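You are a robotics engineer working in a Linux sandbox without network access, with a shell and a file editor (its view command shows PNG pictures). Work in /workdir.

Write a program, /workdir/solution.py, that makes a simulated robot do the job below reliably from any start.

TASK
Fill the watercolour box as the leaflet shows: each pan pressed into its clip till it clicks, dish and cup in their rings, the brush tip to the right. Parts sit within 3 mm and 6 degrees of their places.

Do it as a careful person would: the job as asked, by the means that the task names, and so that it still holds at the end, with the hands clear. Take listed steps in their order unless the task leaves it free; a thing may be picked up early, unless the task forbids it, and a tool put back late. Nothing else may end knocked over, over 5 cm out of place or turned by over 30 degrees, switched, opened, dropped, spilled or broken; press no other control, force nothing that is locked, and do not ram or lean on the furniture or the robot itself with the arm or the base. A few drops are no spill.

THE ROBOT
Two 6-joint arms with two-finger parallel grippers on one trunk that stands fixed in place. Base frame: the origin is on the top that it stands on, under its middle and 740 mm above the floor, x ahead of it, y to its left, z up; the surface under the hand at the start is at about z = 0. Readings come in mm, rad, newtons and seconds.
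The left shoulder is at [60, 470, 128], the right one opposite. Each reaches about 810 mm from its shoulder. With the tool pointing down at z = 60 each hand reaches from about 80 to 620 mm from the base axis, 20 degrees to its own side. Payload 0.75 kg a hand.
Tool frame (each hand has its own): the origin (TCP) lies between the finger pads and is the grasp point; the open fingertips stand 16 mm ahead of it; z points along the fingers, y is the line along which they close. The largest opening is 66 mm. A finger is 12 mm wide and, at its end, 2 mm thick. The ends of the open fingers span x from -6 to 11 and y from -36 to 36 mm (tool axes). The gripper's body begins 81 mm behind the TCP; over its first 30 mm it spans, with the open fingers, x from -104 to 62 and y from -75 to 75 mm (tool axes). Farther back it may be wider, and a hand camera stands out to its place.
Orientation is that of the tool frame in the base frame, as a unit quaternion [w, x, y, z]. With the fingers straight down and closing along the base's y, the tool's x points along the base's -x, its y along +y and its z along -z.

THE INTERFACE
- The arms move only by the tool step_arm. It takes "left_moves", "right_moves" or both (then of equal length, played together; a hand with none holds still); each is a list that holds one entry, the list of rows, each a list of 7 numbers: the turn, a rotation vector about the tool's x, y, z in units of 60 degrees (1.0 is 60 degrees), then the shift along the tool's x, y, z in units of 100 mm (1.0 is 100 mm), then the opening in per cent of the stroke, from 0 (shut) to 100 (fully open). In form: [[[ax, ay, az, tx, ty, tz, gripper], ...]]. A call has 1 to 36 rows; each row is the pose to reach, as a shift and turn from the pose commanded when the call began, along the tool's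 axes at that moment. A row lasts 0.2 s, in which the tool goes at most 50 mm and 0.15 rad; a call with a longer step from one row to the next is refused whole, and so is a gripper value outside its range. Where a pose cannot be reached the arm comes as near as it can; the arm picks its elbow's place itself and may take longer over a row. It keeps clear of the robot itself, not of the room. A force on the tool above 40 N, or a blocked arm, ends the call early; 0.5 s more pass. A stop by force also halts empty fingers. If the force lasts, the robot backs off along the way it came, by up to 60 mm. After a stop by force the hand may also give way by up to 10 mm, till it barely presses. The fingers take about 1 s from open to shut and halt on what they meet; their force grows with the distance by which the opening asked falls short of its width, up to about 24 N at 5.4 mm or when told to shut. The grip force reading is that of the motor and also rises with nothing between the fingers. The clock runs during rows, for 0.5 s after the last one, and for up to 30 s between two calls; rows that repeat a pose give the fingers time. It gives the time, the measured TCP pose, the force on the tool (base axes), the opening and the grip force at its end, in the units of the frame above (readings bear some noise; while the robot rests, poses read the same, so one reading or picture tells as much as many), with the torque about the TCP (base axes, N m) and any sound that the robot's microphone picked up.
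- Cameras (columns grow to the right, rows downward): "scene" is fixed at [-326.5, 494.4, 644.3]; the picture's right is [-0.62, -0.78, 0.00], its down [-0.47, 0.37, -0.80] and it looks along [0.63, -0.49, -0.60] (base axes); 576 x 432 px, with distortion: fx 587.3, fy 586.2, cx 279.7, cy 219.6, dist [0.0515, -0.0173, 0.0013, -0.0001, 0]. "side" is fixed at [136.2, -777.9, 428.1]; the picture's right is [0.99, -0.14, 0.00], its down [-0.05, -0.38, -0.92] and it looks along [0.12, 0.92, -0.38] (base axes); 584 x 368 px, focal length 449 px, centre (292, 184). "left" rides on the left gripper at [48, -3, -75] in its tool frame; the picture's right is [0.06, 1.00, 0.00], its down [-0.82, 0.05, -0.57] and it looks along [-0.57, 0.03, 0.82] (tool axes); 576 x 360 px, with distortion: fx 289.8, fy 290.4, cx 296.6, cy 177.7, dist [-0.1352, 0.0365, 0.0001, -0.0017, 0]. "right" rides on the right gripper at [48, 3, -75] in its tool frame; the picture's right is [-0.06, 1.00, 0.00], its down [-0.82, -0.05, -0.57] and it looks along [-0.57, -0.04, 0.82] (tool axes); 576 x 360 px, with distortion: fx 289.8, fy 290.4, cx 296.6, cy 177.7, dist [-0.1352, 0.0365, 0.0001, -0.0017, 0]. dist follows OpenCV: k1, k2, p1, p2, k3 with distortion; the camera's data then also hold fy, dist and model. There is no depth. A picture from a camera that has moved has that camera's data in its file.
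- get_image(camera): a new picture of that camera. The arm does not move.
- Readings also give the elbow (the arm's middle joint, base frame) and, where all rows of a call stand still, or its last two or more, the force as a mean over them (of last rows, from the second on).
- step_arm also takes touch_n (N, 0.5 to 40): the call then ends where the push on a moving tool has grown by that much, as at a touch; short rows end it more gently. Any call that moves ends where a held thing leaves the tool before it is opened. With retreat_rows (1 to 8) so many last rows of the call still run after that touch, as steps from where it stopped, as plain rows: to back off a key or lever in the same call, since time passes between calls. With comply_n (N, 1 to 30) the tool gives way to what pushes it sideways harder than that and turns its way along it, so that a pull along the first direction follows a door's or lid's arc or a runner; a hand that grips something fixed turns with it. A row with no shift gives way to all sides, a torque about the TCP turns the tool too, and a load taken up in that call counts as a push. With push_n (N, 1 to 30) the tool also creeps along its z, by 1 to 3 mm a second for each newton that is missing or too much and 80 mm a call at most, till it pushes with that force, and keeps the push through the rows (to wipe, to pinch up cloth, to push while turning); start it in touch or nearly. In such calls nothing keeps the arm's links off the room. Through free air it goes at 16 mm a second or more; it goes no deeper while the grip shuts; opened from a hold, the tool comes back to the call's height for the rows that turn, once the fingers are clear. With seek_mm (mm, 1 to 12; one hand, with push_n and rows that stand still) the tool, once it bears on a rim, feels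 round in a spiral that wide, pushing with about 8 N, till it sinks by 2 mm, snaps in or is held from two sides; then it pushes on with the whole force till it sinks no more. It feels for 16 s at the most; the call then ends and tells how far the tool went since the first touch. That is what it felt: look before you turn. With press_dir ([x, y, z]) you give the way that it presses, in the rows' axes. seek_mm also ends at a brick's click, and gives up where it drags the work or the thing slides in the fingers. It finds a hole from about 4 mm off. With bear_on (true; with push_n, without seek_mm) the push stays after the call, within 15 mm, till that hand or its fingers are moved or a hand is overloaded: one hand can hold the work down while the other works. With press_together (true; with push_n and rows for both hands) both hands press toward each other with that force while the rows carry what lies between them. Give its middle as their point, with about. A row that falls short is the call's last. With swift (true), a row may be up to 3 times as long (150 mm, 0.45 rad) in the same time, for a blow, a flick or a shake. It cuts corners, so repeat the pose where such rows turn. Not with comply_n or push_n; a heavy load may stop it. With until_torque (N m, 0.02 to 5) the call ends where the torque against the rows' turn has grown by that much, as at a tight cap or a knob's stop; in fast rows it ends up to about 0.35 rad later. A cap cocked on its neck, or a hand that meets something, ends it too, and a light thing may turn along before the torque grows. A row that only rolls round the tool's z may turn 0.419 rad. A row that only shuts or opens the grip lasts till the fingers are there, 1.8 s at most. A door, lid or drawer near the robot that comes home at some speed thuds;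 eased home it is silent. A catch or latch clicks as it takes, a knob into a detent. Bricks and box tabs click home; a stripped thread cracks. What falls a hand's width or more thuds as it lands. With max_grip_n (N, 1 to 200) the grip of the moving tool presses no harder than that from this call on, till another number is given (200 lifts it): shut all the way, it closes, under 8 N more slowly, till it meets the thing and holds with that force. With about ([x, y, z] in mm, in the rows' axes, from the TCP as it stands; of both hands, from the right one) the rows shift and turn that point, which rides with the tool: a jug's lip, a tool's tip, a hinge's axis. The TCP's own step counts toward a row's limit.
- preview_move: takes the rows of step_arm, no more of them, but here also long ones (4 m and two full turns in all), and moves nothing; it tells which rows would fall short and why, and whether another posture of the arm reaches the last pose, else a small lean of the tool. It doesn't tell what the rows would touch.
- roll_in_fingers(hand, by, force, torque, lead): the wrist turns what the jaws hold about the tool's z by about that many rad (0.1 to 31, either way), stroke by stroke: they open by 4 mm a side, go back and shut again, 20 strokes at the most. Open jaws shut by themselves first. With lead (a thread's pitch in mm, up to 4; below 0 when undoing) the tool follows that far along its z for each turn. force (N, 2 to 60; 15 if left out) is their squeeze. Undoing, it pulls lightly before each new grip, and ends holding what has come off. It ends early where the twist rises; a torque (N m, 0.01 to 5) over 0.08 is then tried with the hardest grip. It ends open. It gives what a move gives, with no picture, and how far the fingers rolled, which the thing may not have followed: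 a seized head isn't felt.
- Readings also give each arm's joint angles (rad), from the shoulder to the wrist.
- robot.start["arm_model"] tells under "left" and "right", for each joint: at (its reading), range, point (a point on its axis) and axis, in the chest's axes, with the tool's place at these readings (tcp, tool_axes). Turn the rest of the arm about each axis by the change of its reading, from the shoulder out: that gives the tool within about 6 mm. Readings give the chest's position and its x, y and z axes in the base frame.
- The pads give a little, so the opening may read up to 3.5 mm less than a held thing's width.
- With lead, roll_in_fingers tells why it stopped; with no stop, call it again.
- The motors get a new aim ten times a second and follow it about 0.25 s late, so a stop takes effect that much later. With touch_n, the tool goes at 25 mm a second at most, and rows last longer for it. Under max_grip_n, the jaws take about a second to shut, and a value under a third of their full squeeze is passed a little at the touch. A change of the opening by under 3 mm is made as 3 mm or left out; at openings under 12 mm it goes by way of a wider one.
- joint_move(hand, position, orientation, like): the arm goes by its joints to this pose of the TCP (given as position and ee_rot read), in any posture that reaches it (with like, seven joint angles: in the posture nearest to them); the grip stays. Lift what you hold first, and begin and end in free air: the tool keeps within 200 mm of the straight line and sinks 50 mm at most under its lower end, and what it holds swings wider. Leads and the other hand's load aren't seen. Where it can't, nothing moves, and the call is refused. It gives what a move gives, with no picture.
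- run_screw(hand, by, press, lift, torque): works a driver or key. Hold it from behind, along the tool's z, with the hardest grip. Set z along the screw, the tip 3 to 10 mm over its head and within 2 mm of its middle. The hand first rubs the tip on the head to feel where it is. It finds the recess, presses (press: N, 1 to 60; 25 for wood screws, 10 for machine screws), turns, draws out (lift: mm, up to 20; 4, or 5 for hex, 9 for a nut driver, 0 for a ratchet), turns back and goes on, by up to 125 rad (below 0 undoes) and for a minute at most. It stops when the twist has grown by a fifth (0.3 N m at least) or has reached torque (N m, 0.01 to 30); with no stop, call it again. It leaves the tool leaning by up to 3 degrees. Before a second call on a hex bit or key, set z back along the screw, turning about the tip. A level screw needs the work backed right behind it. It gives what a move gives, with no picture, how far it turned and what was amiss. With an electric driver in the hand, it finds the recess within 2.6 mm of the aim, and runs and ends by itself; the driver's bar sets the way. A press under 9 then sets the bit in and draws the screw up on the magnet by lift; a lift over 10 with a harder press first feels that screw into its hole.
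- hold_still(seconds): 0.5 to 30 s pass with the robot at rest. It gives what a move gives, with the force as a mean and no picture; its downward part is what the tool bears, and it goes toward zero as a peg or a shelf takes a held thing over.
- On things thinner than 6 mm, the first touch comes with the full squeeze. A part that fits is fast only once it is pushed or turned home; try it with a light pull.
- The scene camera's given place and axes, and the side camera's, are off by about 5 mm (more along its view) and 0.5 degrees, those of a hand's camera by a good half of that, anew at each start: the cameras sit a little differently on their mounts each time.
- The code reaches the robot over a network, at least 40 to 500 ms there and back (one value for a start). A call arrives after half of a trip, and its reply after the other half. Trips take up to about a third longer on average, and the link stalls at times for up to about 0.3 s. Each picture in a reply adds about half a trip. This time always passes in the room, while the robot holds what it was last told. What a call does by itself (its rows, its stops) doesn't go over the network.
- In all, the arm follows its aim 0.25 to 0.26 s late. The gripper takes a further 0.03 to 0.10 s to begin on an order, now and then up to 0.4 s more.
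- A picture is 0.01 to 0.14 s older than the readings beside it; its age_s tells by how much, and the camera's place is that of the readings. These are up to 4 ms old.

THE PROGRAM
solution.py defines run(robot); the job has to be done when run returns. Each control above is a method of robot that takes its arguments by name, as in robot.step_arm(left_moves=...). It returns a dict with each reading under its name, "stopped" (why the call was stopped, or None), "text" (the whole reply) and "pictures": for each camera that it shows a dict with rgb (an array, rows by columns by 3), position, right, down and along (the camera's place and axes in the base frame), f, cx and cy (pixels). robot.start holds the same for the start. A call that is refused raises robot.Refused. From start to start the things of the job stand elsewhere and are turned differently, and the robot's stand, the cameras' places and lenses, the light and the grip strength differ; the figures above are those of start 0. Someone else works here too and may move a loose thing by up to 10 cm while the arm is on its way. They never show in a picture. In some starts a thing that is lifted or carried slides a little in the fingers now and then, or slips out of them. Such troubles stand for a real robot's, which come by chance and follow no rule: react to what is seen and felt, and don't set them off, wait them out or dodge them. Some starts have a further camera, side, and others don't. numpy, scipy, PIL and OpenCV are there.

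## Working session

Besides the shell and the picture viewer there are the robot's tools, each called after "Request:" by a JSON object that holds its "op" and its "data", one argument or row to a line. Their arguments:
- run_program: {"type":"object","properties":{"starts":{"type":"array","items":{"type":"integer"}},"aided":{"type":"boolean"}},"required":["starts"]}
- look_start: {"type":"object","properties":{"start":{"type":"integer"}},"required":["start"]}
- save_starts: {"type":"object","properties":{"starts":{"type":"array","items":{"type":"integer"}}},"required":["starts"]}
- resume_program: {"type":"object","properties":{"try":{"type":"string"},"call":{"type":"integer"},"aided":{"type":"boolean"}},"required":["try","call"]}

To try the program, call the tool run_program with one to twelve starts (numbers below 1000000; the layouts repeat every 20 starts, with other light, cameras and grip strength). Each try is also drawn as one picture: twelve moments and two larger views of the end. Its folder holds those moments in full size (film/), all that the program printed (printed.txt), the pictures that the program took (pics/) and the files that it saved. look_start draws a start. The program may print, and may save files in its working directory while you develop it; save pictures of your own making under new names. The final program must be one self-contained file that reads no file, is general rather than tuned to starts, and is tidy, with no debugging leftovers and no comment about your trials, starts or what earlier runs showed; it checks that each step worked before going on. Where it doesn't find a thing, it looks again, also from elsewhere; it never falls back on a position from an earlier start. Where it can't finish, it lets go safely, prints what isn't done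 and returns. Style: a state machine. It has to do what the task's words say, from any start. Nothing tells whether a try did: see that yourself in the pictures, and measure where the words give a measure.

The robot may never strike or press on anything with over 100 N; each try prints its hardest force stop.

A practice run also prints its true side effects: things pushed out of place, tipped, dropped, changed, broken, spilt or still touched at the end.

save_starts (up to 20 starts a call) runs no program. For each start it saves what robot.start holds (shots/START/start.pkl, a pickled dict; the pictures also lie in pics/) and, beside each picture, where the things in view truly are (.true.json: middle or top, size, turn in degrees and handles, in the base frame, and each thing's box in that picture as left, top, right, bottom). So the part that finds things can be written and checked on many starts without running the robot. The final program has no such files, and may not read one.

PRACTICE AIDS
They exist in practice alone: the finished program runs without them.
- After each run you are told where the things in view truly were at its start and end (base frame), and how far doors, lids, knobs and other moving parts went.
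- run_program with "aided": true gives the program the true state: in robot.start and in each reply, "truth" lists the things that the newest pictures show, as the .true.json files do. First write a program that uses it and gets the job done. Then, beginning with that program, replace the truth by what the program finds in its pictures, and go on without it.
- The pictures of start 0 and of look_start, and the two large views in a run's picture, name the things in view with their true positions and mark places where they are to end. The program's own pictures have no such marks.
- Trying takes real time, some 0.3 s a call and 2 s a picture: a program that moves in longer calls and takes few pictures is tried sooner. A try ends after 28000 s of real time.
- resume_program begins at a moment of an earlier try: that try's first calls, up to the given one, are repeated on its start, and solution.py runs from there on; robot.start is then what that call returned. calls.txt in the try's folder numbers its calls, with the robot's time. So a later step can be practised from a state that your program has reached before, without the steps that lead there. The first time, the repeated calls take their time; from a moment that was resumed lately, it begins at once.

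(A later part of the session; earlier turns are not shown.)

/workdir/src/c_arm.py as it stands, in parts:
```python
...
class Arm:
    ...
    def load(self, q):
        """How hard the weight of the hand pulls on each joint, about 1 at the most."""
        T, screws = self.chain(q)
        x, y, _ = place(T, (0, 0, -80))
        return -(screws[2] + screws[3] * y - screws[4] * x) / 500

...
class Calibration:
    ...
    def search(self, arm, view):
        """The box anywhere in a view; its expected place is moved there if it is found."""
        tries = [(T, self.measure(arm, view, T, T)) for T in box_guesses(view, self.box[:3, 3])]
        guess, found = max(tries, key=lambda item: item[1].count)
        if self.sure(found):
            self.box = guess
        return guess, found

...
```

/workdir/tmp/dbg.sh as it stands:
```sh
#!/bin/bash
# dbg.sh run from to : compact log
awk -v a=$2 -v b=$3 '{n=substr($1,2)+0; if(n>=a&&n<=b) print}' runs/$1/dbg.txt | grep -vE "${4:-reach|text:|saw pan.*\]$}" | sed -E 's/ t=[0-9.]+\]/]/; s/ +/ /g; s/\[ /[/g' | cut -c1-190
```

Request:
{"op": "run_program", "data": {
  "starts": [39,55,22,26,44,32],
  "aided": true
}}

```text
start 39: the program ran to its end; ended at 353 s after 200 calls; force stops 0; side effects: none; picture: runs/022_start39/film.png
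truly, at the start (base frame, mm): porcelain mixing dish middle [447.0, -248.0, 20.0], turned -82.0 degrees; copper water cup middle [369.0, -348.0, 29.0], turned -74.0 degrees; pocket brush middle [226.0, -296.0, 23.0], turned -90.0 degrees; paint pan middle [305.0, 161.0, 18.0], turned -86.0 degrees; paint pan middle [143.0, 177.0, 6.0], turned -8.0 degrees; paint pan middle [401.0, 108.0, 18.0], turned 140.0 degrees; paint pan middle [155.0, 69.0, 6.0], turned 46.0 degrees; paint pan middle [343.0, 284.0, 18.0], turned -37.0 degrees; paint pan middle [375.0, 161.0, 18.0], turned -91.0 degrees; paint pan middle [228.0, 277.0, 18.0], turned 155.0 degrees; paint pan middle [256.0, 203.0, 18.0], turned -174.0 degrees; paint pan middle [235.0, 136.0, 18.0], turned -23.0 degrees; paint pan middle [305.0, 109.0, 18.0], turned -90.0 degrees; enamel paint box middle [295.0, -40.0, 20.0], turned -90.0 degrees; watercolour ware board middle [320.0, -40.0, 12.0], turned -90.0 degrees; watercolour box leaflet middle [600.0, -27.0, 133.0], turned -87.0 degrees
truly, at the end (base frame, mm): porcelain mixing dish middle [447.0, -248.0, 20.0], turned -82.0 degrees; copper water cup middle [369.0, -348.0, 29.0], turned -74.0 degrees; pocket brush middle [239.0, -20.0, 27.0], turned -90.0 degrees; paint pan middle [305.0, 161.0, 18.0], turned -86.0 degrees; paint pan middle [143.0, 177.0, 6.0], turned -8.0 degrees; paint pan middle [401.0, 108.0, 18.0], turned 140.0 degrees; paint pan middle [155.0, 69.0, 6.0], turned 46.0 degrees; paint pan middle [343.0, 284.0, 18.0], turned -37.0 degrees; paint pan middle [375.0, 161.0, 18.0], turned -91.0 degrees; paint pan middle [228.0, 277.0, 18.0], turned 155.0 degrees; paint pan middle [256.0, 203.0, 18.0], turned -174.0 degrees; paint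 pan middle [235.0, 136.0, 18.0], turned -23.0 degrees; paint pan middle [305.0, 109.0, 18.0], turned -90.0 degrees; enamel paint box middle [294.0, -40.0, 20.0], turned -90.0 degrees; watercolour ware board middle [320.0, -40.0, 12.0], turned -90.0 degrees
brush: it is not seated yet
Not done: yellow, orange, red, pink, violet, blue, teal, green, brown, black, dish, cup

start 55: the program ran to its end; ended at 300 s after 170 calls; force stops 0; side effects: none; picture: runs/022_start55/film.png
truly, at the start (base frame, mm): porcelain mixing dish middle [441.0, -184.0, 20.0], turned -117.0 degrees; copper water cup middle [434.0, -328.0, 29.0], turned 111.0 degrees; pocket brush middle [225.0, -297.0, 23.0], turned -90.0 degrees; paint pan middle [287.0, 177.0, 18.0], turned 93.0 degrees; paint pan middle [202.0, 223.0, 18.0], turned 3.0 degrees; paint pan middle [375.0, 109.0, 18.0], turned -95.0 degrees; paint pan middle [235.0, 109.0, 18.0], turned -85.0 degrees; paint pan middle [339.0, 338.0, 10.0], turned 92.0 degrees; paint pan middle [438.0, 168.0, 18.0], turned 18.0 degrees; paint pan middle [225.0, 335.0, 6.0], turned -172.0 degrees; paint pan middle [288.0, 243.0, 18.0], turned 37.0 degrees; paint pan middle [235.0, 161.0, 18.0], turned -92.0 degrees; paint pan middle [305.0, 109.0, 18.0], turned -90.0 degrees; enamel paint box middle [295.0, -40.0, 20.0], turned -90.0 degrees; watercolour ware board middle [320.0, -40.0, 12.0], turned -90.0 degrees; watercolour box leaflet middle [604.0, -22.0, 133.0], turned -89.0 degrees
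truly, at the end (base frame, mm): porcelain mixing dish middle [441.0, -184.0, 20.0], turned -117.0 degrees; copper water cup middle [434.0, -328.0, 29.0], turned 111.0 degrees; pocket brush middle [238.0, -21.0, 27.0], turned -90.0 degrees; paint pan middle [287.0, 177.0, 18.0], turned 93.0 degrees; paint pan middle [202.0, 223.0, 18.0], turned 3.0 degrees; paint pan middle [375.0, 109.0, 18.0], turned -95.0 degrees; paint pan middle [235.0, 109.0, 18.0], turned -85.0 degrees; paint pan middle [339.0, 338.0, 10.0], turned 92.0 degrees; paint pan middle [438.0, 168.0, 18.0], turned 18.0 degrees; paint pan middle [225.0, 335.0, 6.0], turned -172.0 degrees; paint pan middle [288.0, 243.0, 18.0], turned 37.0 degrees; paint pan middle [235.0, 161.0, 18.0], turned -92.0 degrees; paint pan middle [305.0, 109.0, 18.0], turned -90.0 degrees; enamel paint box middle [294.0, -40.0, 20.0], turned -90.0 degrees; watercolour ware board middle [320.0, -40.0, 12.0], turned -90.0 degrees
Not done: yellow, orange, red, pink, violet, blue, teal, green, brown, black, dish, cup

start 22: the program ran to its end; ended at 285 s after 160 calls; force stops 0; side effects: none; picture: runs/022_start22/film.png
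truly, at the start (base frame, mm): porcelain mixing dish middle [432.0, -192.0, 20.0], turned 94.0 degrees; copper water cup middle [440.0, -319.0, 29.0], turned 100.0 degrees; pocket brush middle [225.0, -297.0, 23.0], turned -90.0 degrees; paint pan middle [305.0, 161.0, 18.0], turned -86.0 degrees; paint pan middle [251.0, 195.0, 18.0], turned -134.0 degrees; paint pan middle [375.0, 109.0, 18.0], turned -95.0 degrees; paint pan middle [235.0, 109.0, 18.0], turned -85.0 degrees; paint pan middle [432.0, 258.0, 18.0], turned -86.0 degrees; paint pan middle [457.0, 164.0, 18.0], turned -139.0 degrees; paint pan middle [231.0, 290.0, 18.0], turned 66.0 degrees; paint pan middle [349.0, 240.0, 18.0], turned -96.0 degrees; paint pan middle [202.0, 157.0, 18.0], turned 120.0 degrees; paint pan middle [305.0, 109.0, 18.0], turned -90.0 degrees; enamel paint box middle [295.0, -40.0, 20.0], turned -90.0 degrees; watercolour ware board middle [320.0, -40.0, 12.0], turned -90.0 degrees; watercolour box leaflet middle [601.0, -56.0, 133.0], turned -93.0 degrees
truly, at the end (base frame, mm): porcelain mixing dish middle [432.0, -192.0, 20.0], turned 94.0 degrees; copper water cup middle [440.0, -319.0, 29.0], turned 100.0 degrees; pocket brush middle [239.0, -21.0, 27.0], turned -90.0 degrees; paint pan middle [305.0, 161.0, 18.0], turned -86.0 degrees; paint pan middle [251.0, 195.0, 18.0], turned -134.0 degrees; paint pan middle [375.0, 109.0, 18.0], turned -95.0 degrees; paint pan middle [235.0, 109.0, 18.0], turned -85.0 degrees; paint pan middle [432.0, 258.0, 18.0], turned -85.0 degrees; paint pan middle [457.0, 164.0, 18.0], turned -139.0 degrees; paint pan middle [231.0, 290.0, 18.0], turned 66.0 degrees; paint pan middle [349.0, 240.0, 18.0], turned -96.0 degrees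; paint pan middle [202.0, 157.0, 18.0], turned 121.0 degrees; paint pan middle [305.0, 109.0, 18.0], turned -90.0 degrees; enamel paint box middle [294.0, -40.0, 20.0], turned -90.0 degrees; watercolour ware board middle [320.0, -40.0, 12.0], turned -90.0 degrees
Not done: yellow, orange, red, pink, violet, blue, teal, green, brown, black, dish, cup

start 26: the program ran to its end; ended at 326 s after 168 calls; force stops 0; side effects: none; picture: runs/022_start26/film.png
truly, at the start (base frame, mm): porcelain mixing dish middle [399.0, -275.0, 20.0], turned -98.0 degrees; copper water cup middle [374.0, -378.0, 29.0], turned 37.0 degrees; pocket brush middle [225.0, -347.0, 23.0], turned -90.0 degrees; paint pan middle [305.0, 111.0, 18.0], turned -86.0 degrees; paint pan middle [134.0, 134.0, 6.0], turned -62.0 degrees; paint pan middle [352.0, 50.0, 18.0], turned 54.0 degrees; paint pan middle [184.0, 27.0, 18.0], turned 50.0 degrees; paint pan middle [340.0, 225.0, 18.0], turned 29.0 degrees; paint pan middle [367.0, 99.0, 18.0], turned 86.0 degrees; paint pan middle [152.0, 244.0, 10.0], turned 141.0 degrees; paint pan middle [305.0, 163.0, 18.0], turned -93.0 degrees; paint pan middle [146.0, 77.0, 6.0], turned 52.0 degrees; paint pan middle [305.0, 59.0, 18.0], turned -90.0 degrees; enamel paint box middle [295.0, -90.0, 20.0], turned -90.0 degrees; watercolour ware board middle [320.0, -90.0, 12.0], turned -90.0 degrees; watercolour box leaflet middle [580.0, -79.0, 133.0], turned -91.0 degrees
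truly, at the end (base frame, mm): porcelain mixing dish middle [399.0, -275.0, 20.0], turned -98.0 degrees; copper water cup middle [374.0, -378.0, 29.0], turned 37.0 degrees; pocket brush middle [238.0, -71.0, 27.0], turned -89.0 degrees; paint pan middle [305.0, 111.0, 18.0], turned -86.0 degrees; paint pan middle [134.0, 134.0, 6.0], turned -62.0 degrees; paint pan middle [352.0, 50.0, 18.0], turned 55.0 degrees; paint pan middle [184.0, 27.0, 18.0], turned 50.0 degrees; paint pan middle [340.0, 225.0, 18.0], turned 29.0 degrees; paint pan middle [367.0, 99.0, 18.0], turned 86.0 degrees; paint pan middle [152.0, 244.0, 10.0], turned 141.0 degrees; paint pan middle [305.0, 163.0, 18.0], turned -93.0 degrees; paint pan middle [146.0, 77.0, 6.0], turned 52.0 degrees; paint pan middle [305.0, 59.0, 18.0], turned -90.0 degrees; enamel paint box middle [293.0, -90.0, 20.0], turned -90.0 degrees; watercolour ware board middle [320.0, -90.0, 12.0], turned -90.0 degrees
Not done: yellow, orange, red, pink, violet, blue, teal, green, brown, black, dish, cup

start 44: the program ran to its end; ended at 361 s after 179 calls; force stops 0; side effects: none; picture: runs/022_start44/film.png
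truly, at the start (base frame, mm): porcelain mixing dish middle [309.0, -170.0, 20.0], turned -110.0 degrees; copper water cup middle [218.0, -251.0, 29.0], turned 77.0 degrees; pocket brush middle [126.0, -246.0, 23.0], turned -90.0 degrees; paint pan middle [267.0, 195.0, 18.0], turned -137.0 degrees; paint pan middle [50.0, 266.0, 6.0], turned -164.0 degrees; paint pan middle [306.0, 102.0, 18.0], turned -23.0 degrees; paint pan middle [83.0, 174.0, 18.0], turned 160.0 degrees; paint pan middle [305.0, 347.0, 18.0], turned 136.0 degrees; paint pan middle [337.0, 218.0, 18.0], turned -43.0 degrees; paint pan middle [140.0, 330.0, 18.0], turned -122.0 degrees; paint pan middle [227.0, 271.0, 18.0], turned -81.0 degrees; paint pan middle [135.0, 211.0, 18.0], turned -92.0 degrees; paint pan middle [206.0, 175.0, 18.0], turned 22.0 degrees; watercolour ware board middle [220.0, 10.0, 12.0], turned -90.0 degrees; enamel paint box middle [195.0, 10.0, 20.0], turned -90.0 degrees; watercolour box leaflet middle [507.0, -68.0, 133.0], turned -89.0 degrees
truly, at the end (base frame, mm): porcelain mixing dish middle [309.0, -170.0, 20.0], turned -110.0 degrees; copper water cup middle [218.0, -251.0, 29.0], turned 77.0 degrees; pocket brush middle [139.0, 28.0, 27.0], turned -90.0 degrees; paint pan middle [267.0, 195.0, 18.0], turned -137.0 degrees; paint pan middle [50.0, 266.0, 6.0], turned -164.0 degrees; paint pan middle [306.0, 102.0, 18.0], turned -23.0 degrees; paint pan middle [83.0, 174.0, 18.0], turned 160.0 degrees; paint pan middle [305.0, 347.0, 18.0], turned 136.0 degrees; paint pan middle [337.0, 218.0, 18.0], turned -43.0 degrees; paint pan middle [140.0, 330.0, 18.0], turned -122.0 degrees; paint pan middle [227.0, 271.0, 18.0], turned -81.0 degrees; paint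 pan middle [135.0, 211.0, 18.0], turned -92.0 degrees; paint pan middle [206.0, 175.0, 18.0], turned 22.0 degrees
Not done: yellow, orange, red, pink, violet, blue, teal, green, brown, black, dish, cup

start 32: the program ran to its end; ended at 310 s after 158 calls; force stops 0; side effects: none; picture: runs/022_start32/film.png
truly, at the start (base frame, mm): porcelain mixing dish middle [365.0, -151.0, 20.0], turned -176.0 degrees; copper water cup middle [271.0, -328.0, 29.0], turned -5.0 degrees; pocket brush middle [175.0, -247.0, 23.0], turned -90.0 degrees; paint pan middle [255.0, 211.0, 18.0], turned -86.0 degrees; paint pan middle [185.0, 263.0, 18.0], turned -88.0 degrees; paint pan middle [365.0, 46.0, 18.0], turned 48.0 degrees; paint pan middle [185.0, 159.0, 18.0], turned -85.0 degrees; paint pan middle [323.0, 278.0, 18.0], turned 35.0 degrees; paint pan middle [364.0, 181.0, 18.0], turned -10.0 degrees; paint pan middle [185.0, 315.0, 18.0], turned -95.0 degrees; paint pan middle [262.0, 247.0, 18.0], turned -94.0 degrees; paint pan middle [185.0, 211.0, 18.0], turned -92.0 degrees; paint pan middle [255.0, 159.0, 18.0], turned -90.0 degrees
truly, at the end (base frame, mm): porcelain mixing dish middle [365.0, -151.0, 20.0], turned -176.0 degrees; copper water cup middle [271.0, -328.0, 29.0], turned -5.0 degrees; pocket brush middle [189.0, 29.0, 27.0], turned -90.0 degrees; paint pan middle [255.0, 211.0, 18.0], turned -86.0 degrees; paint pan middle [185.0, 263.0, 18.0], turned -88.0 degrees; paint pan middle [365.0, 46.0, 18.0], turned 48.0 degrees; paint pan middle [185.0, 159.0, 18.0], turned -85.0 degrees; paint pan middle [323.0, 278.0, 18.0], turned 35.0 degrees; paint pan middle [364.0, 181.0, 18.0], turned -10.0 degrees;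 paint pan middle [185.0, 315.0, 18.0], turned -95.0 degrees; paint pan middle [262.0, 247.0, 18.0], turned -94.0 degrees; paint pan middle [185.0, 211.0, 18.0], turned -92.0 degrees; paint pan middle [255.0, 159.0, 18.0], turned -90.0 degrees
Not done: yellow, orange, red, pink, violet, blue, teal, green, brown, black, dish, cup
```

```bash
cd /workdir; cat > tmp/v20.py <<'EOF'
import glob,re,sys,pickle,numpy as np
for d in sorted(glob.glob('runs/'+sys.argv[1]+'*')):
    out=''; log=pickle.load(open(d+'/log.pkl','rb'))[1]; on=False
    for l in open(d+'/dbg.txt'):
        if '== carry brush' in l: out+='\n'+d[-7:]; on=True
        if not on: continue
        m=re.search(r'\] +(off|blind|down|home brush) \[([^\]]*)\]',l)
        if m:
            v=[float(x) for x in m[2].split()]
            if m[1]=='home brush':
                tr=log[int(l[1:].split()[0])-1][2].get('truth') or []; b=[t for t in tr if 'brush' in t['name']]; x=[t for t in tr if 'paint box' in t['name']]
                out+=' H %.1f'%v[0]+('(%d)'%(b[0]['centre'][1]-x[0]['centre'][1]-19) if b and x else '')
            else: out+=' %s %.1f'%(m[1][0],v[1])+(' [x%.1f z%.1f]'%(v[0],v[2]) if m[1]=='down' else '')
    print(out,end='')
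EOF
python3 tmp/v20.py 022
```

```text
start22 o 1.6 b -0.9 d 0.0 [x0.0 z0.8] H 0.0(-1) H 0.0(-1)
start22 o 0.3 b -1.6 d -0.7 [x0.1 z-1.5] H -0.2(-1) H -0.2(-1)
start22 o 0.7 b -0.4 d 0.1 [x-0.2 z-0.9] H 1.2(1) H 1.4(1)
start22 o 0.3 b -0.5 d 0.2 [x0.1 z-0.7] H 0.7(0) H 0.8(0)
start26 o -0.8 b -0.5 d -1.4 [x0.3 z0.1] o -0.2 b 0.6 d 0.1 [x0.6 z0.3] H 0.7(0) H 0.7(0)
start26 o 0.2 b 0.1 d -0.6 [x0.7 z0.2] H -0.2(-1) H -0.1(-1)
start26 o -0.1 b -0.1 d -1.1 [x0.1 z-0.8] o -0.6 b 0.4 d -0.3 [x0.2 z-0.6] H 1.0(0) H 1.1(0)
start26 o -0.7 b 0.4 d -0.7 [x0.3 z0.2] H 0.5(0) H 0.7(0)
start32 o 1.0 b -0.2 d 0.6 [x0.1 z-0.4] H 0.8(0) H 0.9(0)
start32 o -0.4 b -0.6 d -0.4 [x0.0 z0.2] H -0.6(-1) H -0.6(-1)
start32 o 0.2 b 0.4 d 0.5 [x-0.1 z0.1] H 1.1(1) H 1.4(1)
start32 o -0.6 b -0.2 d -0.1 [x-0.2 z0.3] H 0.0(0) H 0.0(0)
start39 o 0.1 b -1.8 d -1.3 [x0.5 z-0.4] o 1.5 b 1.4 d 1.5 [x0.1 z-0.2] o 1.4 b 0.5 d 1.3 [x0.2 z-0.5] H 2.5(2) H 2.8(2)
start39 o 1.5 b 0.9 d 1.9 [x0.2 z0.7] o -0.1 b -0.4 d -0.1 [x0.1 z0.8] H 1.5(1) H 1.6(1)
start39 o -0.2 b -0.1 d 0.1 [x0.3 z-0.5] H 1.3(1) H 1.5(1)
start39 o 1.6 b -0.5 d -0.3 [x0.4 z0.5] H 1.3(1) H 1.6(1)
start39 o 0.0 b 0.3 d 0.3 [x0.3 z-0.6] H 1.4(1) H 1.7(1)
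start44 o 0.4 b -0.0 d 0.9 [x0.1 z-0.7] o 0.9 b 0.7 d 1.5 [x-0.0 z-1.2] o 0.6 b -0.8 d -0.3 [x-0.1 z-1.0] H -0.1(0) H 0.1(0)
start44 o 1.2 b -1.4 d -0.3 [x-0.2 z-1.5] H -1.8(-2) H -1.6(-2)
start44 o 1.7 b -0.1 d 0.3 [x0.1 z0.1] H 0.0(0) H 0.2(0)
start44 o 0.3 b -0.8 d 0.1 [x-0.1 z1.9] H -0.3(-1) H -0.2(-1)
start55 o 0.3 b -0.8 d -0.6 [x0.3 z-0.7] H 0.9(1) H 1.2(1)
start55 o 0.1 b 0.0 d 0.3 [x0.6 z-0.8] H 1.5(1) H 1.9(1)
start55 o 0.1 b -2.4 d -2.2 [x0.3 z-1.3] o -0.3 b 2.3 d 2.9 [x0.4 z-0.5] o 0.5 b -1.2 d -0.9 [x0.3 z-1.4] H 0.4(0) H 0.4(0)
start55 o -0.8 b -0.3 d -0.3 [x0.3 z-0.1] H 0.5(0) H 0.8(0)
```

```bash
cd /workdir && for r in 23 34; do n=$(grep "== find_box" runs/021_start$r/dbg.txt | tail -1 | sed -E 's/\[([0-9]+) .*/\1/'); tmp/dbg.sh 021_start$r $((n-26)) $((n+14)) "saw "; echo; done; n=$(grep "== press_on_top" runs/021_start36/dbg.txt | tail -1 | sed -E 's/\[([0-9]+) .*/\1/'); tmp/dbg.sh 021_start36 $((n-16)) $((n+12)) "saw |reach"
```

```text
[169] box [0.8 -0.37 -0.03 -0.13 0. -0.04] 0.77 247
[169] home violet [0.02 0.33 0.14 -0.03 0.03 0.38] 1.0 172
[169] == choose violet
[169] == plan_grip blue
[169] plan left [384.73 107.73 17.86 0. -0. 178.11] pick [-0.01 -0.34 -0.94] hold [-0.86 0. 2.36 -116.41 116.41 -20.53] 45.0 [-12. 82. 22.1 0. 0. 0. ] True
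[169] == approach blue
[171] hover [0.03 -0.83 -0.19 0.14 -0. -0.37]
[171] == grip blue
[172] reach [0.18 0.69 1.2 ]
[173] reach [-0.17 0.56 0.77]
[174] grip 28.8 [-0.91 0.65 2.44]
[175] == carry blue
[177] held [0.2 0.01 -1.28 0.25 1.45 0.21] 0.96 130
[177] box [0.19 -1.17 0.5 0.08 2.43 0.05] 0.87 162
[177] == insert blue
[178] reach [-0.57 -0.78 0.17]
[179] held [0.33 0.06 -1.6 0.01 1.03 -0.06] 0.99 135
[179] box [0.11 0.05 -0.33 -0.14 -0.22 -0.07] 0.91 153
[179] off [1.41 0.52 9.34]
[180] reach [1.53 -0.67 -0.22]
[181] reach [1.08 -1.19 -0.87]
[182] reach [-1.05 1.85 -0.63]
[183] reach [-1.22 0.94 0.64]
[185] down [1.49 -1.78 3.51] [0.84 0.44 11.38]
[186] reach [-0.03 -2.02 1.84]
[187] reach [0.29 -0.65 -0.55]
[188] held [0.31 0.06 -1.55 -0.03 1.18 -0.03] 1.0 136
[188] box [-0.09 -0.22 0.24 -0. -0.01 0.02] 0.88 151
[188] off [0.67 0.6 9.21]
[190] down [-2.81 -0. -0.09] [-0.55 0.47 8.78]
[191] reach [1. 0.33 -1.48]
[192] held [0.3 0.05 -1.56 0.09 0.9 0.03] 1.0 136
[192] box [0.39 0.3 0.13 -0.02 -0.01 -0.13] 0.92 165
[192] off [-0.54 -0.81 10.81]
[194] down [0.58 -1.25 3.24] [0.84 -1.08 9.99]
[195] == find_box blue
[198] search [304.92 -95.65 1.27 -0.14 -0.08 -1.22] 0.69 358
[198] == carry blue
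[201] held [0.23 0.02 -1.48 0.34 1.4 0.12] 0.96 130
[201] box [-0.51 0.55 -0.37 0.06 -2.23 0.1 ] 0.84 158
[201] == insert blue
[202] reach [2.07 0.14 0.87]
[203] reach [0.24 1. 0.14]
[204] held [0.2 0.01 -1.53 0.12 0.61 -0. ] 1.0 135
[204] box [-0.05 0.07 -0.22 -0.02 0.01 0.02] 0.76 136
[204] off [1.08 -1. 8.97]
[205] reach [0.75 0.17 1.65]
[207] down [0.58 0.07 1.5 ] [-0.92 1.86 10.9 ]
[207] == press blue
[208] text: heard: snap
[208] press 14 [292.61 -11.96 22.59] [-0.76 1.48 19.07]
[208] == release blue

[156] hover [-0.74 -0.2 0.01 0.05 0. -0.15]
[156] == grip blue
[157] reach [0.23 0.5 1.35]
[158] reach [-0.02 -0.39 1.02]
[159] grip 28.9 [0.04 -1.15 1.84]
[160] == carry blue
[162] held [0.55 0.09 -0.52 -0.18 0.9 -0.09] 0.94 131
[162] box [0.87 0.55 0.67 0.05 2.25 0.13] 0.83 165
[162] == insert blue
[163] reach [-0.08 1.17 -0.36]
[164] held [0.61 0.05 -0.67 -0.23 0.63 -0.15] 0.98 136
[164] box [0.08 -0.08 -0.47 -0.06 -0.04 -0.05] 0.88 167
[164] off [1.07 -0.6 9.84]
[165] reach [0.61 0.24 0.33]
[167] down [-2.88 0.12 0.13] [-0.22 0.08 8.02]
[168] reach [-1.03 0.14 -1.57]
[169] held [0.64 0.08 -0.71 -0.22 0.85 -0.15] 0.97 135
[169] box [0.63 0.62 0.1 -0.01 -0.03 -0.22] 0.89 170
[169] off [1.76 -0.41 10.42]
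[170] reach [-1.07 -0.13 0.51]
[171] reach [0.48 -1.46 2.1 ]
[172] reach [-0.64 0.02 -1.44]
[174] down [1.11 -1.64 3.33] [-0.41 0.22 10.55]
[175] reach [-0.83 -0.19 0.71]
[176] held [0.6 0.09 -0.63 -0.32 0.97 -0.26] 0.98 136
[176] box [-0.1 0.21 -0.02 0.03 -0.01 -0. ] 0.81 154
[176] off [1.96 0.87 8.38]
[177] reach [-1.31 0.3 -1.07]
[178] reach [-0.13 -0.15 0.27]
[180] down [0.79 -1.36 3.49] [-0.55 0.84 9.25]
[181] == find_box blue
[184] search [244.78 -40.08 0.25 -0.02 0.02 -0.04] 0.62 434
[184] == carry blue
[187] held [0.6 0.08 -0.59 -0.2 1.34 -0.11] 0.88 123
[187] box [0.14 0.79 -0.04 0.09 0.01 0.14] 0.9 182
[187] == insert blue
[188] reach [0.63 -1.38 0.76]
[189] reach [-0.54 -0.69 1.33]
[190] held [0.62 0.06 -0.66 -0.18 1.11 -0.16] 0.99 137
[190] box [0.09 0.22 0.13 -0.05 0.02 -0.02] 0.81 153
[190] off [1.48 1.26 7.9 ]
[191] reach [0.89 0.25 0.1 ]
[193] down [-1.2 -0.59 0.69] [-0.23 0.08 11.58]
[193] == press blue
[194] text: heard: snap
[194] press 14 [231.41 43.1 23.52] [0.48 -0.29 19.92]
[194] == release blue

[206] down [-1.53 -1.32 3.28] [-1.12 0.35 8.37]
[208] held [-0.75 0.14 -3.18 -0.23 -10.98 -0.67] 0.91 109
[208] box [-0.16 -0.38 0.08 -0.02 -0.02 0.01] 0.84 168
[208] off [1.93 0.96 7.58]
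[211] down [-1.29 0.7 1.29] [-0.07 1.21 8.81]
[211] == press teal
[212] press 14 [288.56 11.18 23.17] [0.76 -0.76 18.69]
[213] press 18 [288.47 11.17 22.89] [1.87 -2.78 21.26]
[214] press 22 [288.36 10.96 22.8 ] [1.46 -1.45 28.99]
[215] press 26 [288.24 11.06 22.8 ] [0.56 -1.13 31.49]
[215] == release teal
[217] == check teal
[220] box [0.14 -0.11 -0.06 0.07 0.12 -0.01] 0.85 225
[220] home teal [-0.29 0.02 0.8 0.52 0. 0.26] 1.0 192
[220] == press_on_top teal
[224] text: heard: snap
[224] press 14 [290.02 8.67 29.17] [1.2 -1.52 17.35]
[224] == check teal
[227] box [-0.22 -0.29 0.19 0.07 -0.01 -0.02] 0.92 238
[227] home teal [0.04 0.35 0.26 0.53 0.05 0.06] 1.0 192
[227] == choose teal
[227] == plan_grip green
[227] plan left [259.06 212.34 17.78 0. 0. 124.8 ] pick [-0.28 -0.2 -0.94] hold [-0.86 0. 2.36 -116.41 116.41 -20.53] 45.0 [-12. 30. 22.1 0. 0. 0. ] True
[227] == approach green
[229] hover [-0.53 -0.48 -0.16 0.08 0. -0.22]
[229] == grip green
```

```bash
cd /workdir && cat build.sh && wc -l src/* dev/*.py && ls runs | tail -20
```

```text
#!/bin/bash
# build.sh [extra.py|-] [run ncalls]
cd /workdir; X=""; if [ -n "$1" ] && [ "$1" != "-" ]; then X=$1; fi
cat src/a_core.py src/b_models.py src/d_things.py src/c_arm.py src/e_plan.py src/f_job.py $X dev/hook.py > solution.py
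if [ -n "$2" ]; then echo "RESUME=('$2',$3)" >> solution.py; fi
python3 -c "import solution"
   318 src/a_core.py
   129 src/b_models.py
   308 src/c_arm.py
   384 src/d_things.py
   265 src/e_plan.py
   539 src/f_job.py
    95 dev/boxfit.py
    15 dev/brush.py
    24 dev/cam.py
    18 dev/cock.py
    16 dev/drop.py
    27 dev/e1.py
    30 dev/e2.py
    50 dev/e3.py
    44 dev/e4.py
    71 dev/e5.py
    72 dev/e6.py
    14 dev/fake.py
    59 dev/hook.py
    34 dev/kin.py
    14 dev/leaf.py
    36 dev/lib0.py
  2562 total
019_start73
020_start44
021_start20
021_start22
021_start23
021_start24
021_start26
021_start29
021_start31
021_start32
021_start34
021_start36
021_start39
021_start55
022_start22
022_start26
022_start32
022_start39
022_start44
022_start55
```

```bash
cd /workdir && cat src/a_core.py src/b_models.py
```

```text
"""Fill the watercolour box: ten pans, the dish, the cup and the brush.

Lengths are in mm, poses are 4 x 4 matrices in the base frame, and a twist is a
shift and a rotation vector. The hand cameras measure each thing against a model
of its edges; the box doubles as the target on which the arms are calibrated.
"""
import re
from collections import Counter, namedtuple
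from contextlib import suppress
from copy import copy
from itertools import product

import cv2
import numpy as np
from scipy.optimize import linear_sum_assignment

X, Y, Z = np.eye(3)
DEG = np.pi / 180


# ---------------------------------------------------------------- geometry

def pose(rotation=np.eye(3), position=(0, 0, 0)):
    T = np.eye(4)
    T[:3, :3], T[:3, 3] = rotation, position
    return T


def shift(x, y, z):
    return pose(position=(x, y, z))


def turn(axis, angle):
    return pose(cv2.Rodrigues(np.asarray(axis, float) * angle)[0])


def twist(x):
    return pose(cv2.Rodrigues(np.array(x[3:6], float))[0], x[:3])


def untwist(T):
    R = T[:3, :3]
    sine = np.array([R[2, 1] - R[1, 2], R[0, 2] - R[2, 0], R[1, 0] - R[0, 1]]) / 2
    angle = np.arctan2(np.linalg.norm(sine), (np.trace(R) - 1) / 2)
    vector = sine / np.sinc(angle / np.pi) if angle < 3 else cv2.Rodrigues(R.copy())[0].ravel()
    return np.r_[T[:3, 3], vector]


def inv(T):
    return pose(T[:3, :3].T, -T[:3, :3].T @ T[:3, 3])


def place(T, points):
    return np.asarray(points, float) @ T[:3, :3].T + T[:3, 3]


def adjoint(T):
    """Takes a twist in the frame T to the frame that T is given in."""
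    R = T[:3, :3]
    return np.block([[R, np.cross(T[:3, 3], R.T).T], [np.zeros((3, 3)), R]])


def unit(v):
    return v / (np.linalg.norm(v, axis=-1, keepdims=True) + 1e-12)


def wrap(angle):
    return (angle + np.pi) % (2 * np.pi) - np.pi


def heading(v):
    return np.arctan2(v[1], v[0])


def between(a, b):
    return np.arccos(np.clip(unit(a) @ unit(b), -1, 1))


def nearest_rotation(M):
    u, _, vt = np.linalg.svd(M)
    return u @ np.diag([1, 1, np.linalg.det(u @ vt)]) @ vt


def from_quaternion(q):
    v = np.array(q[1:], float)
    return turn(unit(v), 2 * np.arctan2(np.linalg.norm(v), q[0]))[:3, :3]


def to_quaternion(T):
    vector = untwist(T)[3:]
    half = np.linalg.norm(vector) / 2
    return [float(np.cos(half)), *map(float, unit(vector) * np.sin(half))]


def downward(position, yaw=0.0, lean=0.0):
    """The tool pointing down; its camera looks along yaw, and lean swings the tip that way."""
    return shift(*position) @ turn(Z, yaw) @ turn(Y, np.pi - lean)


def spread(mm, degrees):
    """The covariance of a twist from its standard deviations."""
    return np.diag(np.r_[np.ones(3) * mm, np.ones(3) * degrees * DEG] ** 2)


def turned(cov, T):
    """A twist's covariance in the axes of the frame T."""
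    axes = adjoint(pose(T[:3, :3]))
    return axes.T @ cov @ axes


def grid(*axes):
    return np.array(list(product(*axes)), float)


def around(reach, step):
    return np.arange(-reach, reach + step / 2, step)


# ---------------------------------------------------------------- pictures

def camera_pose(picture):
    axes = np.array([picture['right'], picture['down'], picture['along']], float).T
    return pose(nearest_rotation(axes), picture['position'])


class View:
    """A picture with the pose of its camera and a mask of what must not be used in it."""

    def __init__(self, picture, T):
        self.T = T
        self.rgb = cv2.GaussianBlur(np.asarray(picture['rgb'], np.float32), (0, 0), 0.6)
        self.focal = np.array([picture['f'], picture.get('fy', picture['f'])])
        self.centre = np.array([picture['cx'], picture['cy']])
        self.dist = np.array(picture.get('dist', np.zeros(5)), float)
        self.mask = np.zeros(self.rgb.shape[:2], np.uint8)
        self.white = max(np.percentile(self.rgb[:170].mean(2), 98), 60.0)

    @property
    def eye(self):
        return self.T[:3, 3]

    def project(self, points):
        """Pixels of points; those far outside the field of view stay outside the picture."""
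        c = (np.asarray(points, float) - self.eye) @ self.T[:3, :3]
        depth = np.maximum(c[..., 2], np.hypot(c[..., 0], c[..., 1]) / 2.2 + 1e-9)
        x, y = c[..., 0] / depth, c[..., 1] / depth
        k1, k2, p1, p2, k3 = self.dist
        r2 = x * x + y * y
        gain = 1 + r2 * (k1 + r2 * (k2 + r2 * k3))
        u = x * gain + 2 * p1 * x * y + p2 * (r2 + 2 * x * x)
        v = y * gain + 2 * p2 * x * y + p1 * (r2 + 2 * y * y)
        return np.stack([u, v], -1) * self.focal + self.centre

    def flat(self, pixels):
        """Pixels as x / z and y / z in the camera's frame."""
        seen = ((np.asarray(pixels, float) - self.centre) / self.focal).reshape(-1, 1, 2)
        return cv2.undistortPointsIter(seen, np.eye(3), self.dist, None, None, (3, 30, 1e-8))[:, 0]

    def rays(self, pixels):
        flat = self.flat(pixels)
        return unit(np.c_[flat, np.ones(len(flat))]) @ self.T[:3, :3].T

    def on_level(self, pixels, z):
        rays = self.rays(pixels)
        return self.eye + rays * ((z - self.eye[2]) / np.minimum(rays[:, 2], -0.05))[:, None]

    def sample(self, pixels, image=None, method=cv2.INTER_LINEAR):
        """Values at a table (rows, columns, 2) of pixels."""
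        return cv2.remap(self.rgb if image is None else image, pixels.astype(np.float32), None,
                         method, borderMode=cv2.BORDER_REPLICATE)

    def usable(self, pixels, mask=None):
        mask = self.mask if mask is None else mask
        last = np.array(mask.shape[::-1]) - 3
        inner = np.clip(pixels, 2, last)
        index = np.rint(inner).astype(int)
        return (inner == pixels).all(-1) & (mask[index[..., 1], index[..., 0]] == 0)

    def covering(self, bodies, margin=3):
        """The view's mask with the outlines of convex bodies added."""
        mask = self.mask.copy()
        for points in bodies:
            if ((points - self.eye) @ self.T[:3, 2]).min() > 1:
                hull = cv2.convexHull(np.rint(self.project(points)).astype(np.int32))
                cv2.fillConvexPoly(mask, hull, 1)
                cv2.polylines(mask, [hull], True, 1, 2 * margin)
        return mask

    def stained(self, points):
        """The view in black where it has the colour that most of these points have, else in white."""
        pixels = self.project(points)
        pixels = pixels[self.usable(pixels)]
        if len(pixels) < 30:
            return None
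        off = np.log((self.rgb + 10) / (np.median(self.sample(pixels[None])[0], axis=0) + 10))
        shade = off.mean(2, keepdims=True)
        tint = np.linalg.norm(off - shade, axis=2, keepdims=True)
        view = copy(self)
        view.rgb, view.white = np.minimum(1, np.hypot(shade / 0.8, tint / 0.2)), 2.0
        return view


# ---------------------------------------------------------------- fitting edges

# Points on the edges of a model, the way that each edge runs, the way across it, and
# which side is the brighter: +1 the one that 'across' points to, -1 the other, 0 unknown.
Edges = namedtuple('Edges', 'points along across bright')
# A fitted pose, the covariance of its twist, the share of the edges in view that lie
# where they should, and the number of those.
Fit = namedtuple('Fit', 'T cov score count')


def line(a, b, across, bright, pitch=2.0):
    a, b = np.asarray(a, float), np.asarray(b, float)
    count = max(2, int(np.linalg.norm(b - a) / pitch) + 1)
    ones = np.ones((count, 1))
    return Edges(np.linspace(a, b, count), ones * unit(b - a), ones * across, ones[:, 0] * bright)


def circle(centre, radius, bright, count=48):
    angles = np.arange(count) * 2 * np.pi / count
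    out = np.c_[np.cos(angles), np.sin(angles), np.zeros(count)]
    return Edges(np.asarray(centre) + radius * out, np.cross(Z, out), out, np.full(count, float(bright)))


def join(parts):
    return Edges(*map(np.concatenate, zip(*parts)))


def only(edges, keep):
    return Edges(*(field[keep] for field in edges))


def drawn(view, model, T, mask):
    """The model's edges in view, their pixels, and the pixel normals toward the bright side."""
    edges = model(place(inv(T), view.eye))
    pixels = view.project(place(T, edges.points))
    keep = view.usable(pixels, mask)
    edges, pixels = only(edges, keep), pixels[keep]
    along = unit(view.project(place(T, edges.points + 0.3 * edges.along)) - pixels)
    normals = along[:, ::-1] * [1, -1]
    across = view.project(place(T, edges.points + 0.3 * edges.across)) - pixels
    side = np.where((across * normals).sum(1) < 0, -1, 1) * np.where(edges.bright < 0, -1, 1)
    return edges, pixels, normals * side[:, None]


def find_edges(view, edges, pixels, normals, reach, mask):
    """Along each normal: the offset of the likeliest edge, its weight and its sense."""
    steps = np.arange(-reach - 1, reach + 1.01, 0.5)
    spots = pixels[:, None] + steps[:, None] * normals[:, None]
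    profile = view.sample(spots, method=cv2.INTER_CUBIC)
    slope = profile[:, 2:] - profile[:, :-2]
    pale = profile.min(2)
    sense = np.where(pale[:, 2:] < pale[:, :-2], -1.0, 1.0)
    strength = np.sqrt((slope ** 2).mean(2)) / view.white
    strength *= np.where(edges.bright[:, None] == 0, 1, sense)
    before, middle, after = strength[:, :-2], strength[:, 1:-1], strength[:, 2:]
    steps = steps[2:-2]
    merit = middle / (abs(middle) + 0.06) * np.exp(-0.5 * (steps / reach) ** 2)
    merit *= (middle >= before) & (middle > after) & (middle > 0.014)
    merit *= view.usable(spots[:, 2:-2], mask)
    best = np.arange(len(pixels)), merit.argmax(1)
    bend = np.minimum(before[best] - 2 * middle[best] + after[best], -1e-9)
    offset = steps[best[1]] + np.clip(0.25 * (before[best] - after[best]) / bend, -0.5, 0.5)
    weight = (merit[best] > 0) * middle[best] / (abs(middle[best]) + 0.04)
    return offset, weight, sense[:, 1:-1][best]


def fit(view, model, prior, cov, reaches=(6, 4, 3, 2, 2), mask=None, start=None):
    """Fits a model's pose to the picture, with a Gaussian prior on its twist.

    Blur and glare move each edge toward its dark side; that is fitted along with the pose.
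    """
    known = np.zeros((7, 7))
    known[:6, :6], known[6, 6] = np.linalg.inv(cov), 4.0
    state = np.r_[np.zeros(6) if start is None else untwist(inv(prior) @ start), 0.0]
    nudges = np.r_[np.full(3, 0.05), np.full(3, 0.001)]
    for reach in reaches:
        T = prior @ twist(state)
        edges, pixels, normals = drawn(view, model, T, mask)
        if len(pixels) < 12:
            return Fit(prior, cov, 0.0, 0)
        offset, weight, sense = find_edges(view, edges, pixels, normals, reach, mask)
        nudged = [prior @ twist(state[:6] + d) for d in np.diag(nudges)]
        J = np.array([((view.project(place(N, edges.points)) - pixels) * normals).sum(1)
                      for N in nudged]).T / nudges
        J = np.c_[J, -sense]
        offset += sense * state[6]
        step = np.zeros(7)
        for scale in (reach, reach / 2, reach / 4, reach / 4):
            weighted = J.T * (weight / (1 + ((offset - J @ step) / scale) ** 2))
            information = weighted @ J + known
            step = np.linalg.solve(information, weighted @ offset - known @ state)
        state += step
    good = (weight > 0) & (abs(offset - J @ step) < 0.8)
    return Fit(prior @ twist(state), np.linalg.inv(information)[:6, :6], good.mean(), int(good.sum()))


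def contrasts(view, model, T, twists, blur, mask=None):
    """For each of the poses T @ twist, how much contrast the model's edges meet there."""
    edges, _, normals = drawn(view, model, T, mask)
    if len(normals) < 12:
        return np.zeros(len(twists))
    every = slice(None, None, len(normals) // 300 + 1)
    edges, normals = only(edges, every), normals[every]
    grey = cv2.GaussianBlur(view.rgb.min(2), (0, 0), blur) * (blur / view.white)
    slopes = np.dstack(np.gradient(grey)[::-1])
    poses = np.array([T @ twist(x) for x in twists])
    pixels = view.project(edges.points @ poses[:, :3, :3].transpose(0, 2, 1) + poses[:, None, :3, 3])
    contrast = (view.sample(pixels, slopes) * normals).sum(2)
    contrast = np.where(edges.bright == 0, abs(contrast), contrast)
    return (np.tanh(contrast / 0.08) * view.usable(pixels, mask)).sum(1)


def sweep(views, model, T, twists, blur=1.5, mask=None):
    """Of the poses T @ twist, the one whose edges meet the most contrast in all views."""
    total = sum(contrasts(view, model, T, twists, blur, mask) for view in views)
    return T @ twist(twists[total.argmax()]) if total.any() else T


# ---------------------------------------------------------------- the gripper

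# 'The tip' is the frame with the tool's axes midway between the ends of the fingers.
TIP = shift(3, 0, 16)
FULL_OPENING = 66.0


def finger_edges(opening):
    parts = []
    for side in (1, -1):
        y = side * opening / 2
        parts += [line((5.4, y + side * 2.8, -2), (13.1, y + side * 19, -40), X, 1, 1.5),
                  line((3.5, y, 0), (-3.5, y, 0), -side * Y, 1, 0.7),
                  line((-5.7, y + side * 0.2, -2), (-18.9, y + side * 3.8, -40), -side * Y, 1, 1.5)]
    return join(parts)


def finger_bodies(opening, length):
    """The corners of both fingers, from their ends to that far back."""
    corners = [(5, 0, 0), (5, 2, 0), (-5, 0, 0), (-5, 2, 0)]
    corners += [(x, y, -length) for x in (5 + 0.2 * length, -5 - 0.35 * length)
                for y in (0.05 * length, 2 + 0.43 * length)]
    return [(np.array(corners) + [0, opening / 2, 0]) * [1, side, 1] for side in (1, -1)]


def gripper_shadow(opening):
    """The convex parts of the gripper that its own camera sees."""
    rack = grid((-20, 30), (opening / 2 + 4, opening / 2 + 60), (-70, -66))
    rack[rack[:, 0] < 0, 2] += 30
    return finger_bodies(opening, 70) + [rack, rack * [1, -1, 1]]


# ---------------------------------------------------------------- the box

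# The box's frame lies on the table under its middle; the rings are toward -y, on the right.
BOARD_TOP, FLOOR, RAIL, RIM = 12.0, 16.1, 19.9, 20.7
BOX_HALF = np.array([78.0, 108.0])
ROWS, COLUMNS = (44.0, -12.0), (82.0, 56.0, 30.0, 4.0, -22.0)
DISH_RING, CUP_RING = (42.1, -72.6), (-18.0, -72.6)
HOLDERS = ((-55.5, 0.0), (-55.5, 60.0))

# The box as blocks, each by its middle and half its size: floor, rim, clips, rings and brush holders.
BOX_BLOCKS = [((0, 0, 0), (*BOX_HALF, FLOOR))]
BOX_BLOCKS += [((x * 76.5, y * 106.5, 0), (*np.where((x, y), 1.5, BOX_HALF), RIM))
               for x, y in ((1, 0), (-1, 0), (0, 1), (0, -1))]
BOX_BLOCKS += [((x, 30, 0), (19, 68, RIM)) for x in ROWS]
BOX_BLOCKS += [((*DISH_RING, 0), (28, 28, RIM)), ((*CUP_RING, 0), (20, 20, RIM))]
BOX_BLOCKS += [((x, y, 22), (8, 3, 7)) for x, y in HOLDERS]


def box_walls():
    """The top edges of the box's walls, and the height of the foot of those that show there."""
    walls = []
    for inset, facing, foot in ((0, 1, np.nan), (3, -1, FLOOR)):
        x, y = BOX_HALF - inset
        for s in (1, -1):
            walls += [(line((s * x, -100, RIM), (s * x, 100, RIM), s * facing * X, 1, 2.5), foot),
                      (line((-70, s * y, RIM), (70, s * y, RIM), s * facing * Y, 1, 2.5), foot)]
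    plain = []
    for x, s in product(ROWS, (1, -1)):
        plain.append(line((x + s * 18.6, -34, RAIL), (x + s * 18.6, 94, RAIL), s * X, 1, 3))
        for y in COLUMNS:
            plain.append(line((x + s * 15.6, y - 6, RAIL), (x + s * 15.6, y + 6, RAIL), -s * X, 1, 3))
        for y in 95 - 26 * np.arange(6) + s * 2.85:
            plain.append(line((x - 11, y, RAIL - 0.2), (x + 11, y, RAIL - 0.2), s * Y, 1, 2))
    for centre, radius in ((DISH_RING, 25.9), (CUP_RING, 17.9)):
        inner = circle((*centre, RIM + 0.2), radius, 1, 40)
        plain += [inner._replace(across=-inner.across), circle((*centre, RIM + 0.2), radius + 1.8, 1, 40)]
    walls += [(edges, np.nan) for edges in plain]
    return join(e for e, _ in walls), np.concatenate([np.full(len(e.points), z) for e, z in walls])


BOX_WALLS, BOX_FEET = box_walls()


def box_edges(eye):
    """A wall turned away shows its top edge; the black rim, seen from inside, its foot."""
    facing = ((eye - BOX_WALLS.points) * BOX_WALLS.across).sum(1) > 0
    points = BOX_WALLS.points.copy()
    points[facing, 2] = BOX_FEET[facing]
    return only(BOX_WALLS._replace(points=points), ~np.isnan(points[:, 2]))


def rim_edges(eye):
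    edges = box_edges(eye)
    return only(edges, (abs(edges.points[:, :2]) > BOX_HALF - 3.5).any(1) & (
        (edges.points * edges.across).sum(1) < 0))


def box_guesses(view, near, count=3):
    """Where, seen from above, a bright field of the box's size has a dark border."""
    pitch, half = 3.0, 110
    steps = np.arange(-half, half + 1) * pitch
    plan = grid(steps, steps, [RAIL]).reshape(len(steps), len(steps), 3)
    inward = (BOX_HALF - 3 - abs(plan[half - 45:half + 46, half - 45:half + 46, :2])).min(2)
    template = ((inward > 1) & (inward < 13)) * 1.0 - ((inward < -1) & (inward > -13))
    template = (template - template[template != 0].mean() * abs(template)).astype(np.float32)
    found = []
    for yaw in np.arange(-40, 41, 4) * DEG:
        frame = shift(*near[:2], 0) @ turn(Z, yaw)
        pixels = view.project(place(frame, plan))
        bright = np.tanh((view.sample(pixels).min(2) / view.white - 0.55) / 0.12)
        match = cv2.filter2D((bright * view.usable(pixels)).astype(np.float32), -1, template,
                             borderType=cv2.BORDER_CONSTANT)
        i, j = np.unravel_index(match.argmax(), match.shape)
        found.append((match.max(), frame @ shift(steps[i], steps[j], 0)))
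    return [T for _, T in sorted(found, key=lambda item: -item[0])[:count]]


# ---------------------------------------------------------------- the board and the leaflet

BOARD_HALF = np.array([140.0, 350.0])
# The leaflet's frame is at the middle of its foot; it leans back, toward +x.
LEAFLET_HALF, LEAFLET_LEAN = np.array([210.0, 152.0]), 29.5 * DEG


def board_edges(eye):
    x, y = BOARD_HALF
    return join(edges for s in (1, -1) for edges in (
        line((s * x, -y, BOARD_TOP), (s * x, y, BOARD_TOP), s * X, 1, 6),
        line((-x, s * y, BOARD_TOP), (x, s * y, BOARD_TOP), s * Y, 1, 6)))


def leaflet_edges(eye):
    foot, slope = LEAFLET_HALF[0] * Y, turn(Y, LEAFLET_LEAN)[:3, 2]
    sides = [line(s * foot, s * foot + 150 * slope, -s * Y, 1, 4) for s in (1, -1)]
    return join(sides + [line(-foot, foot, X, 1, 4)])
```

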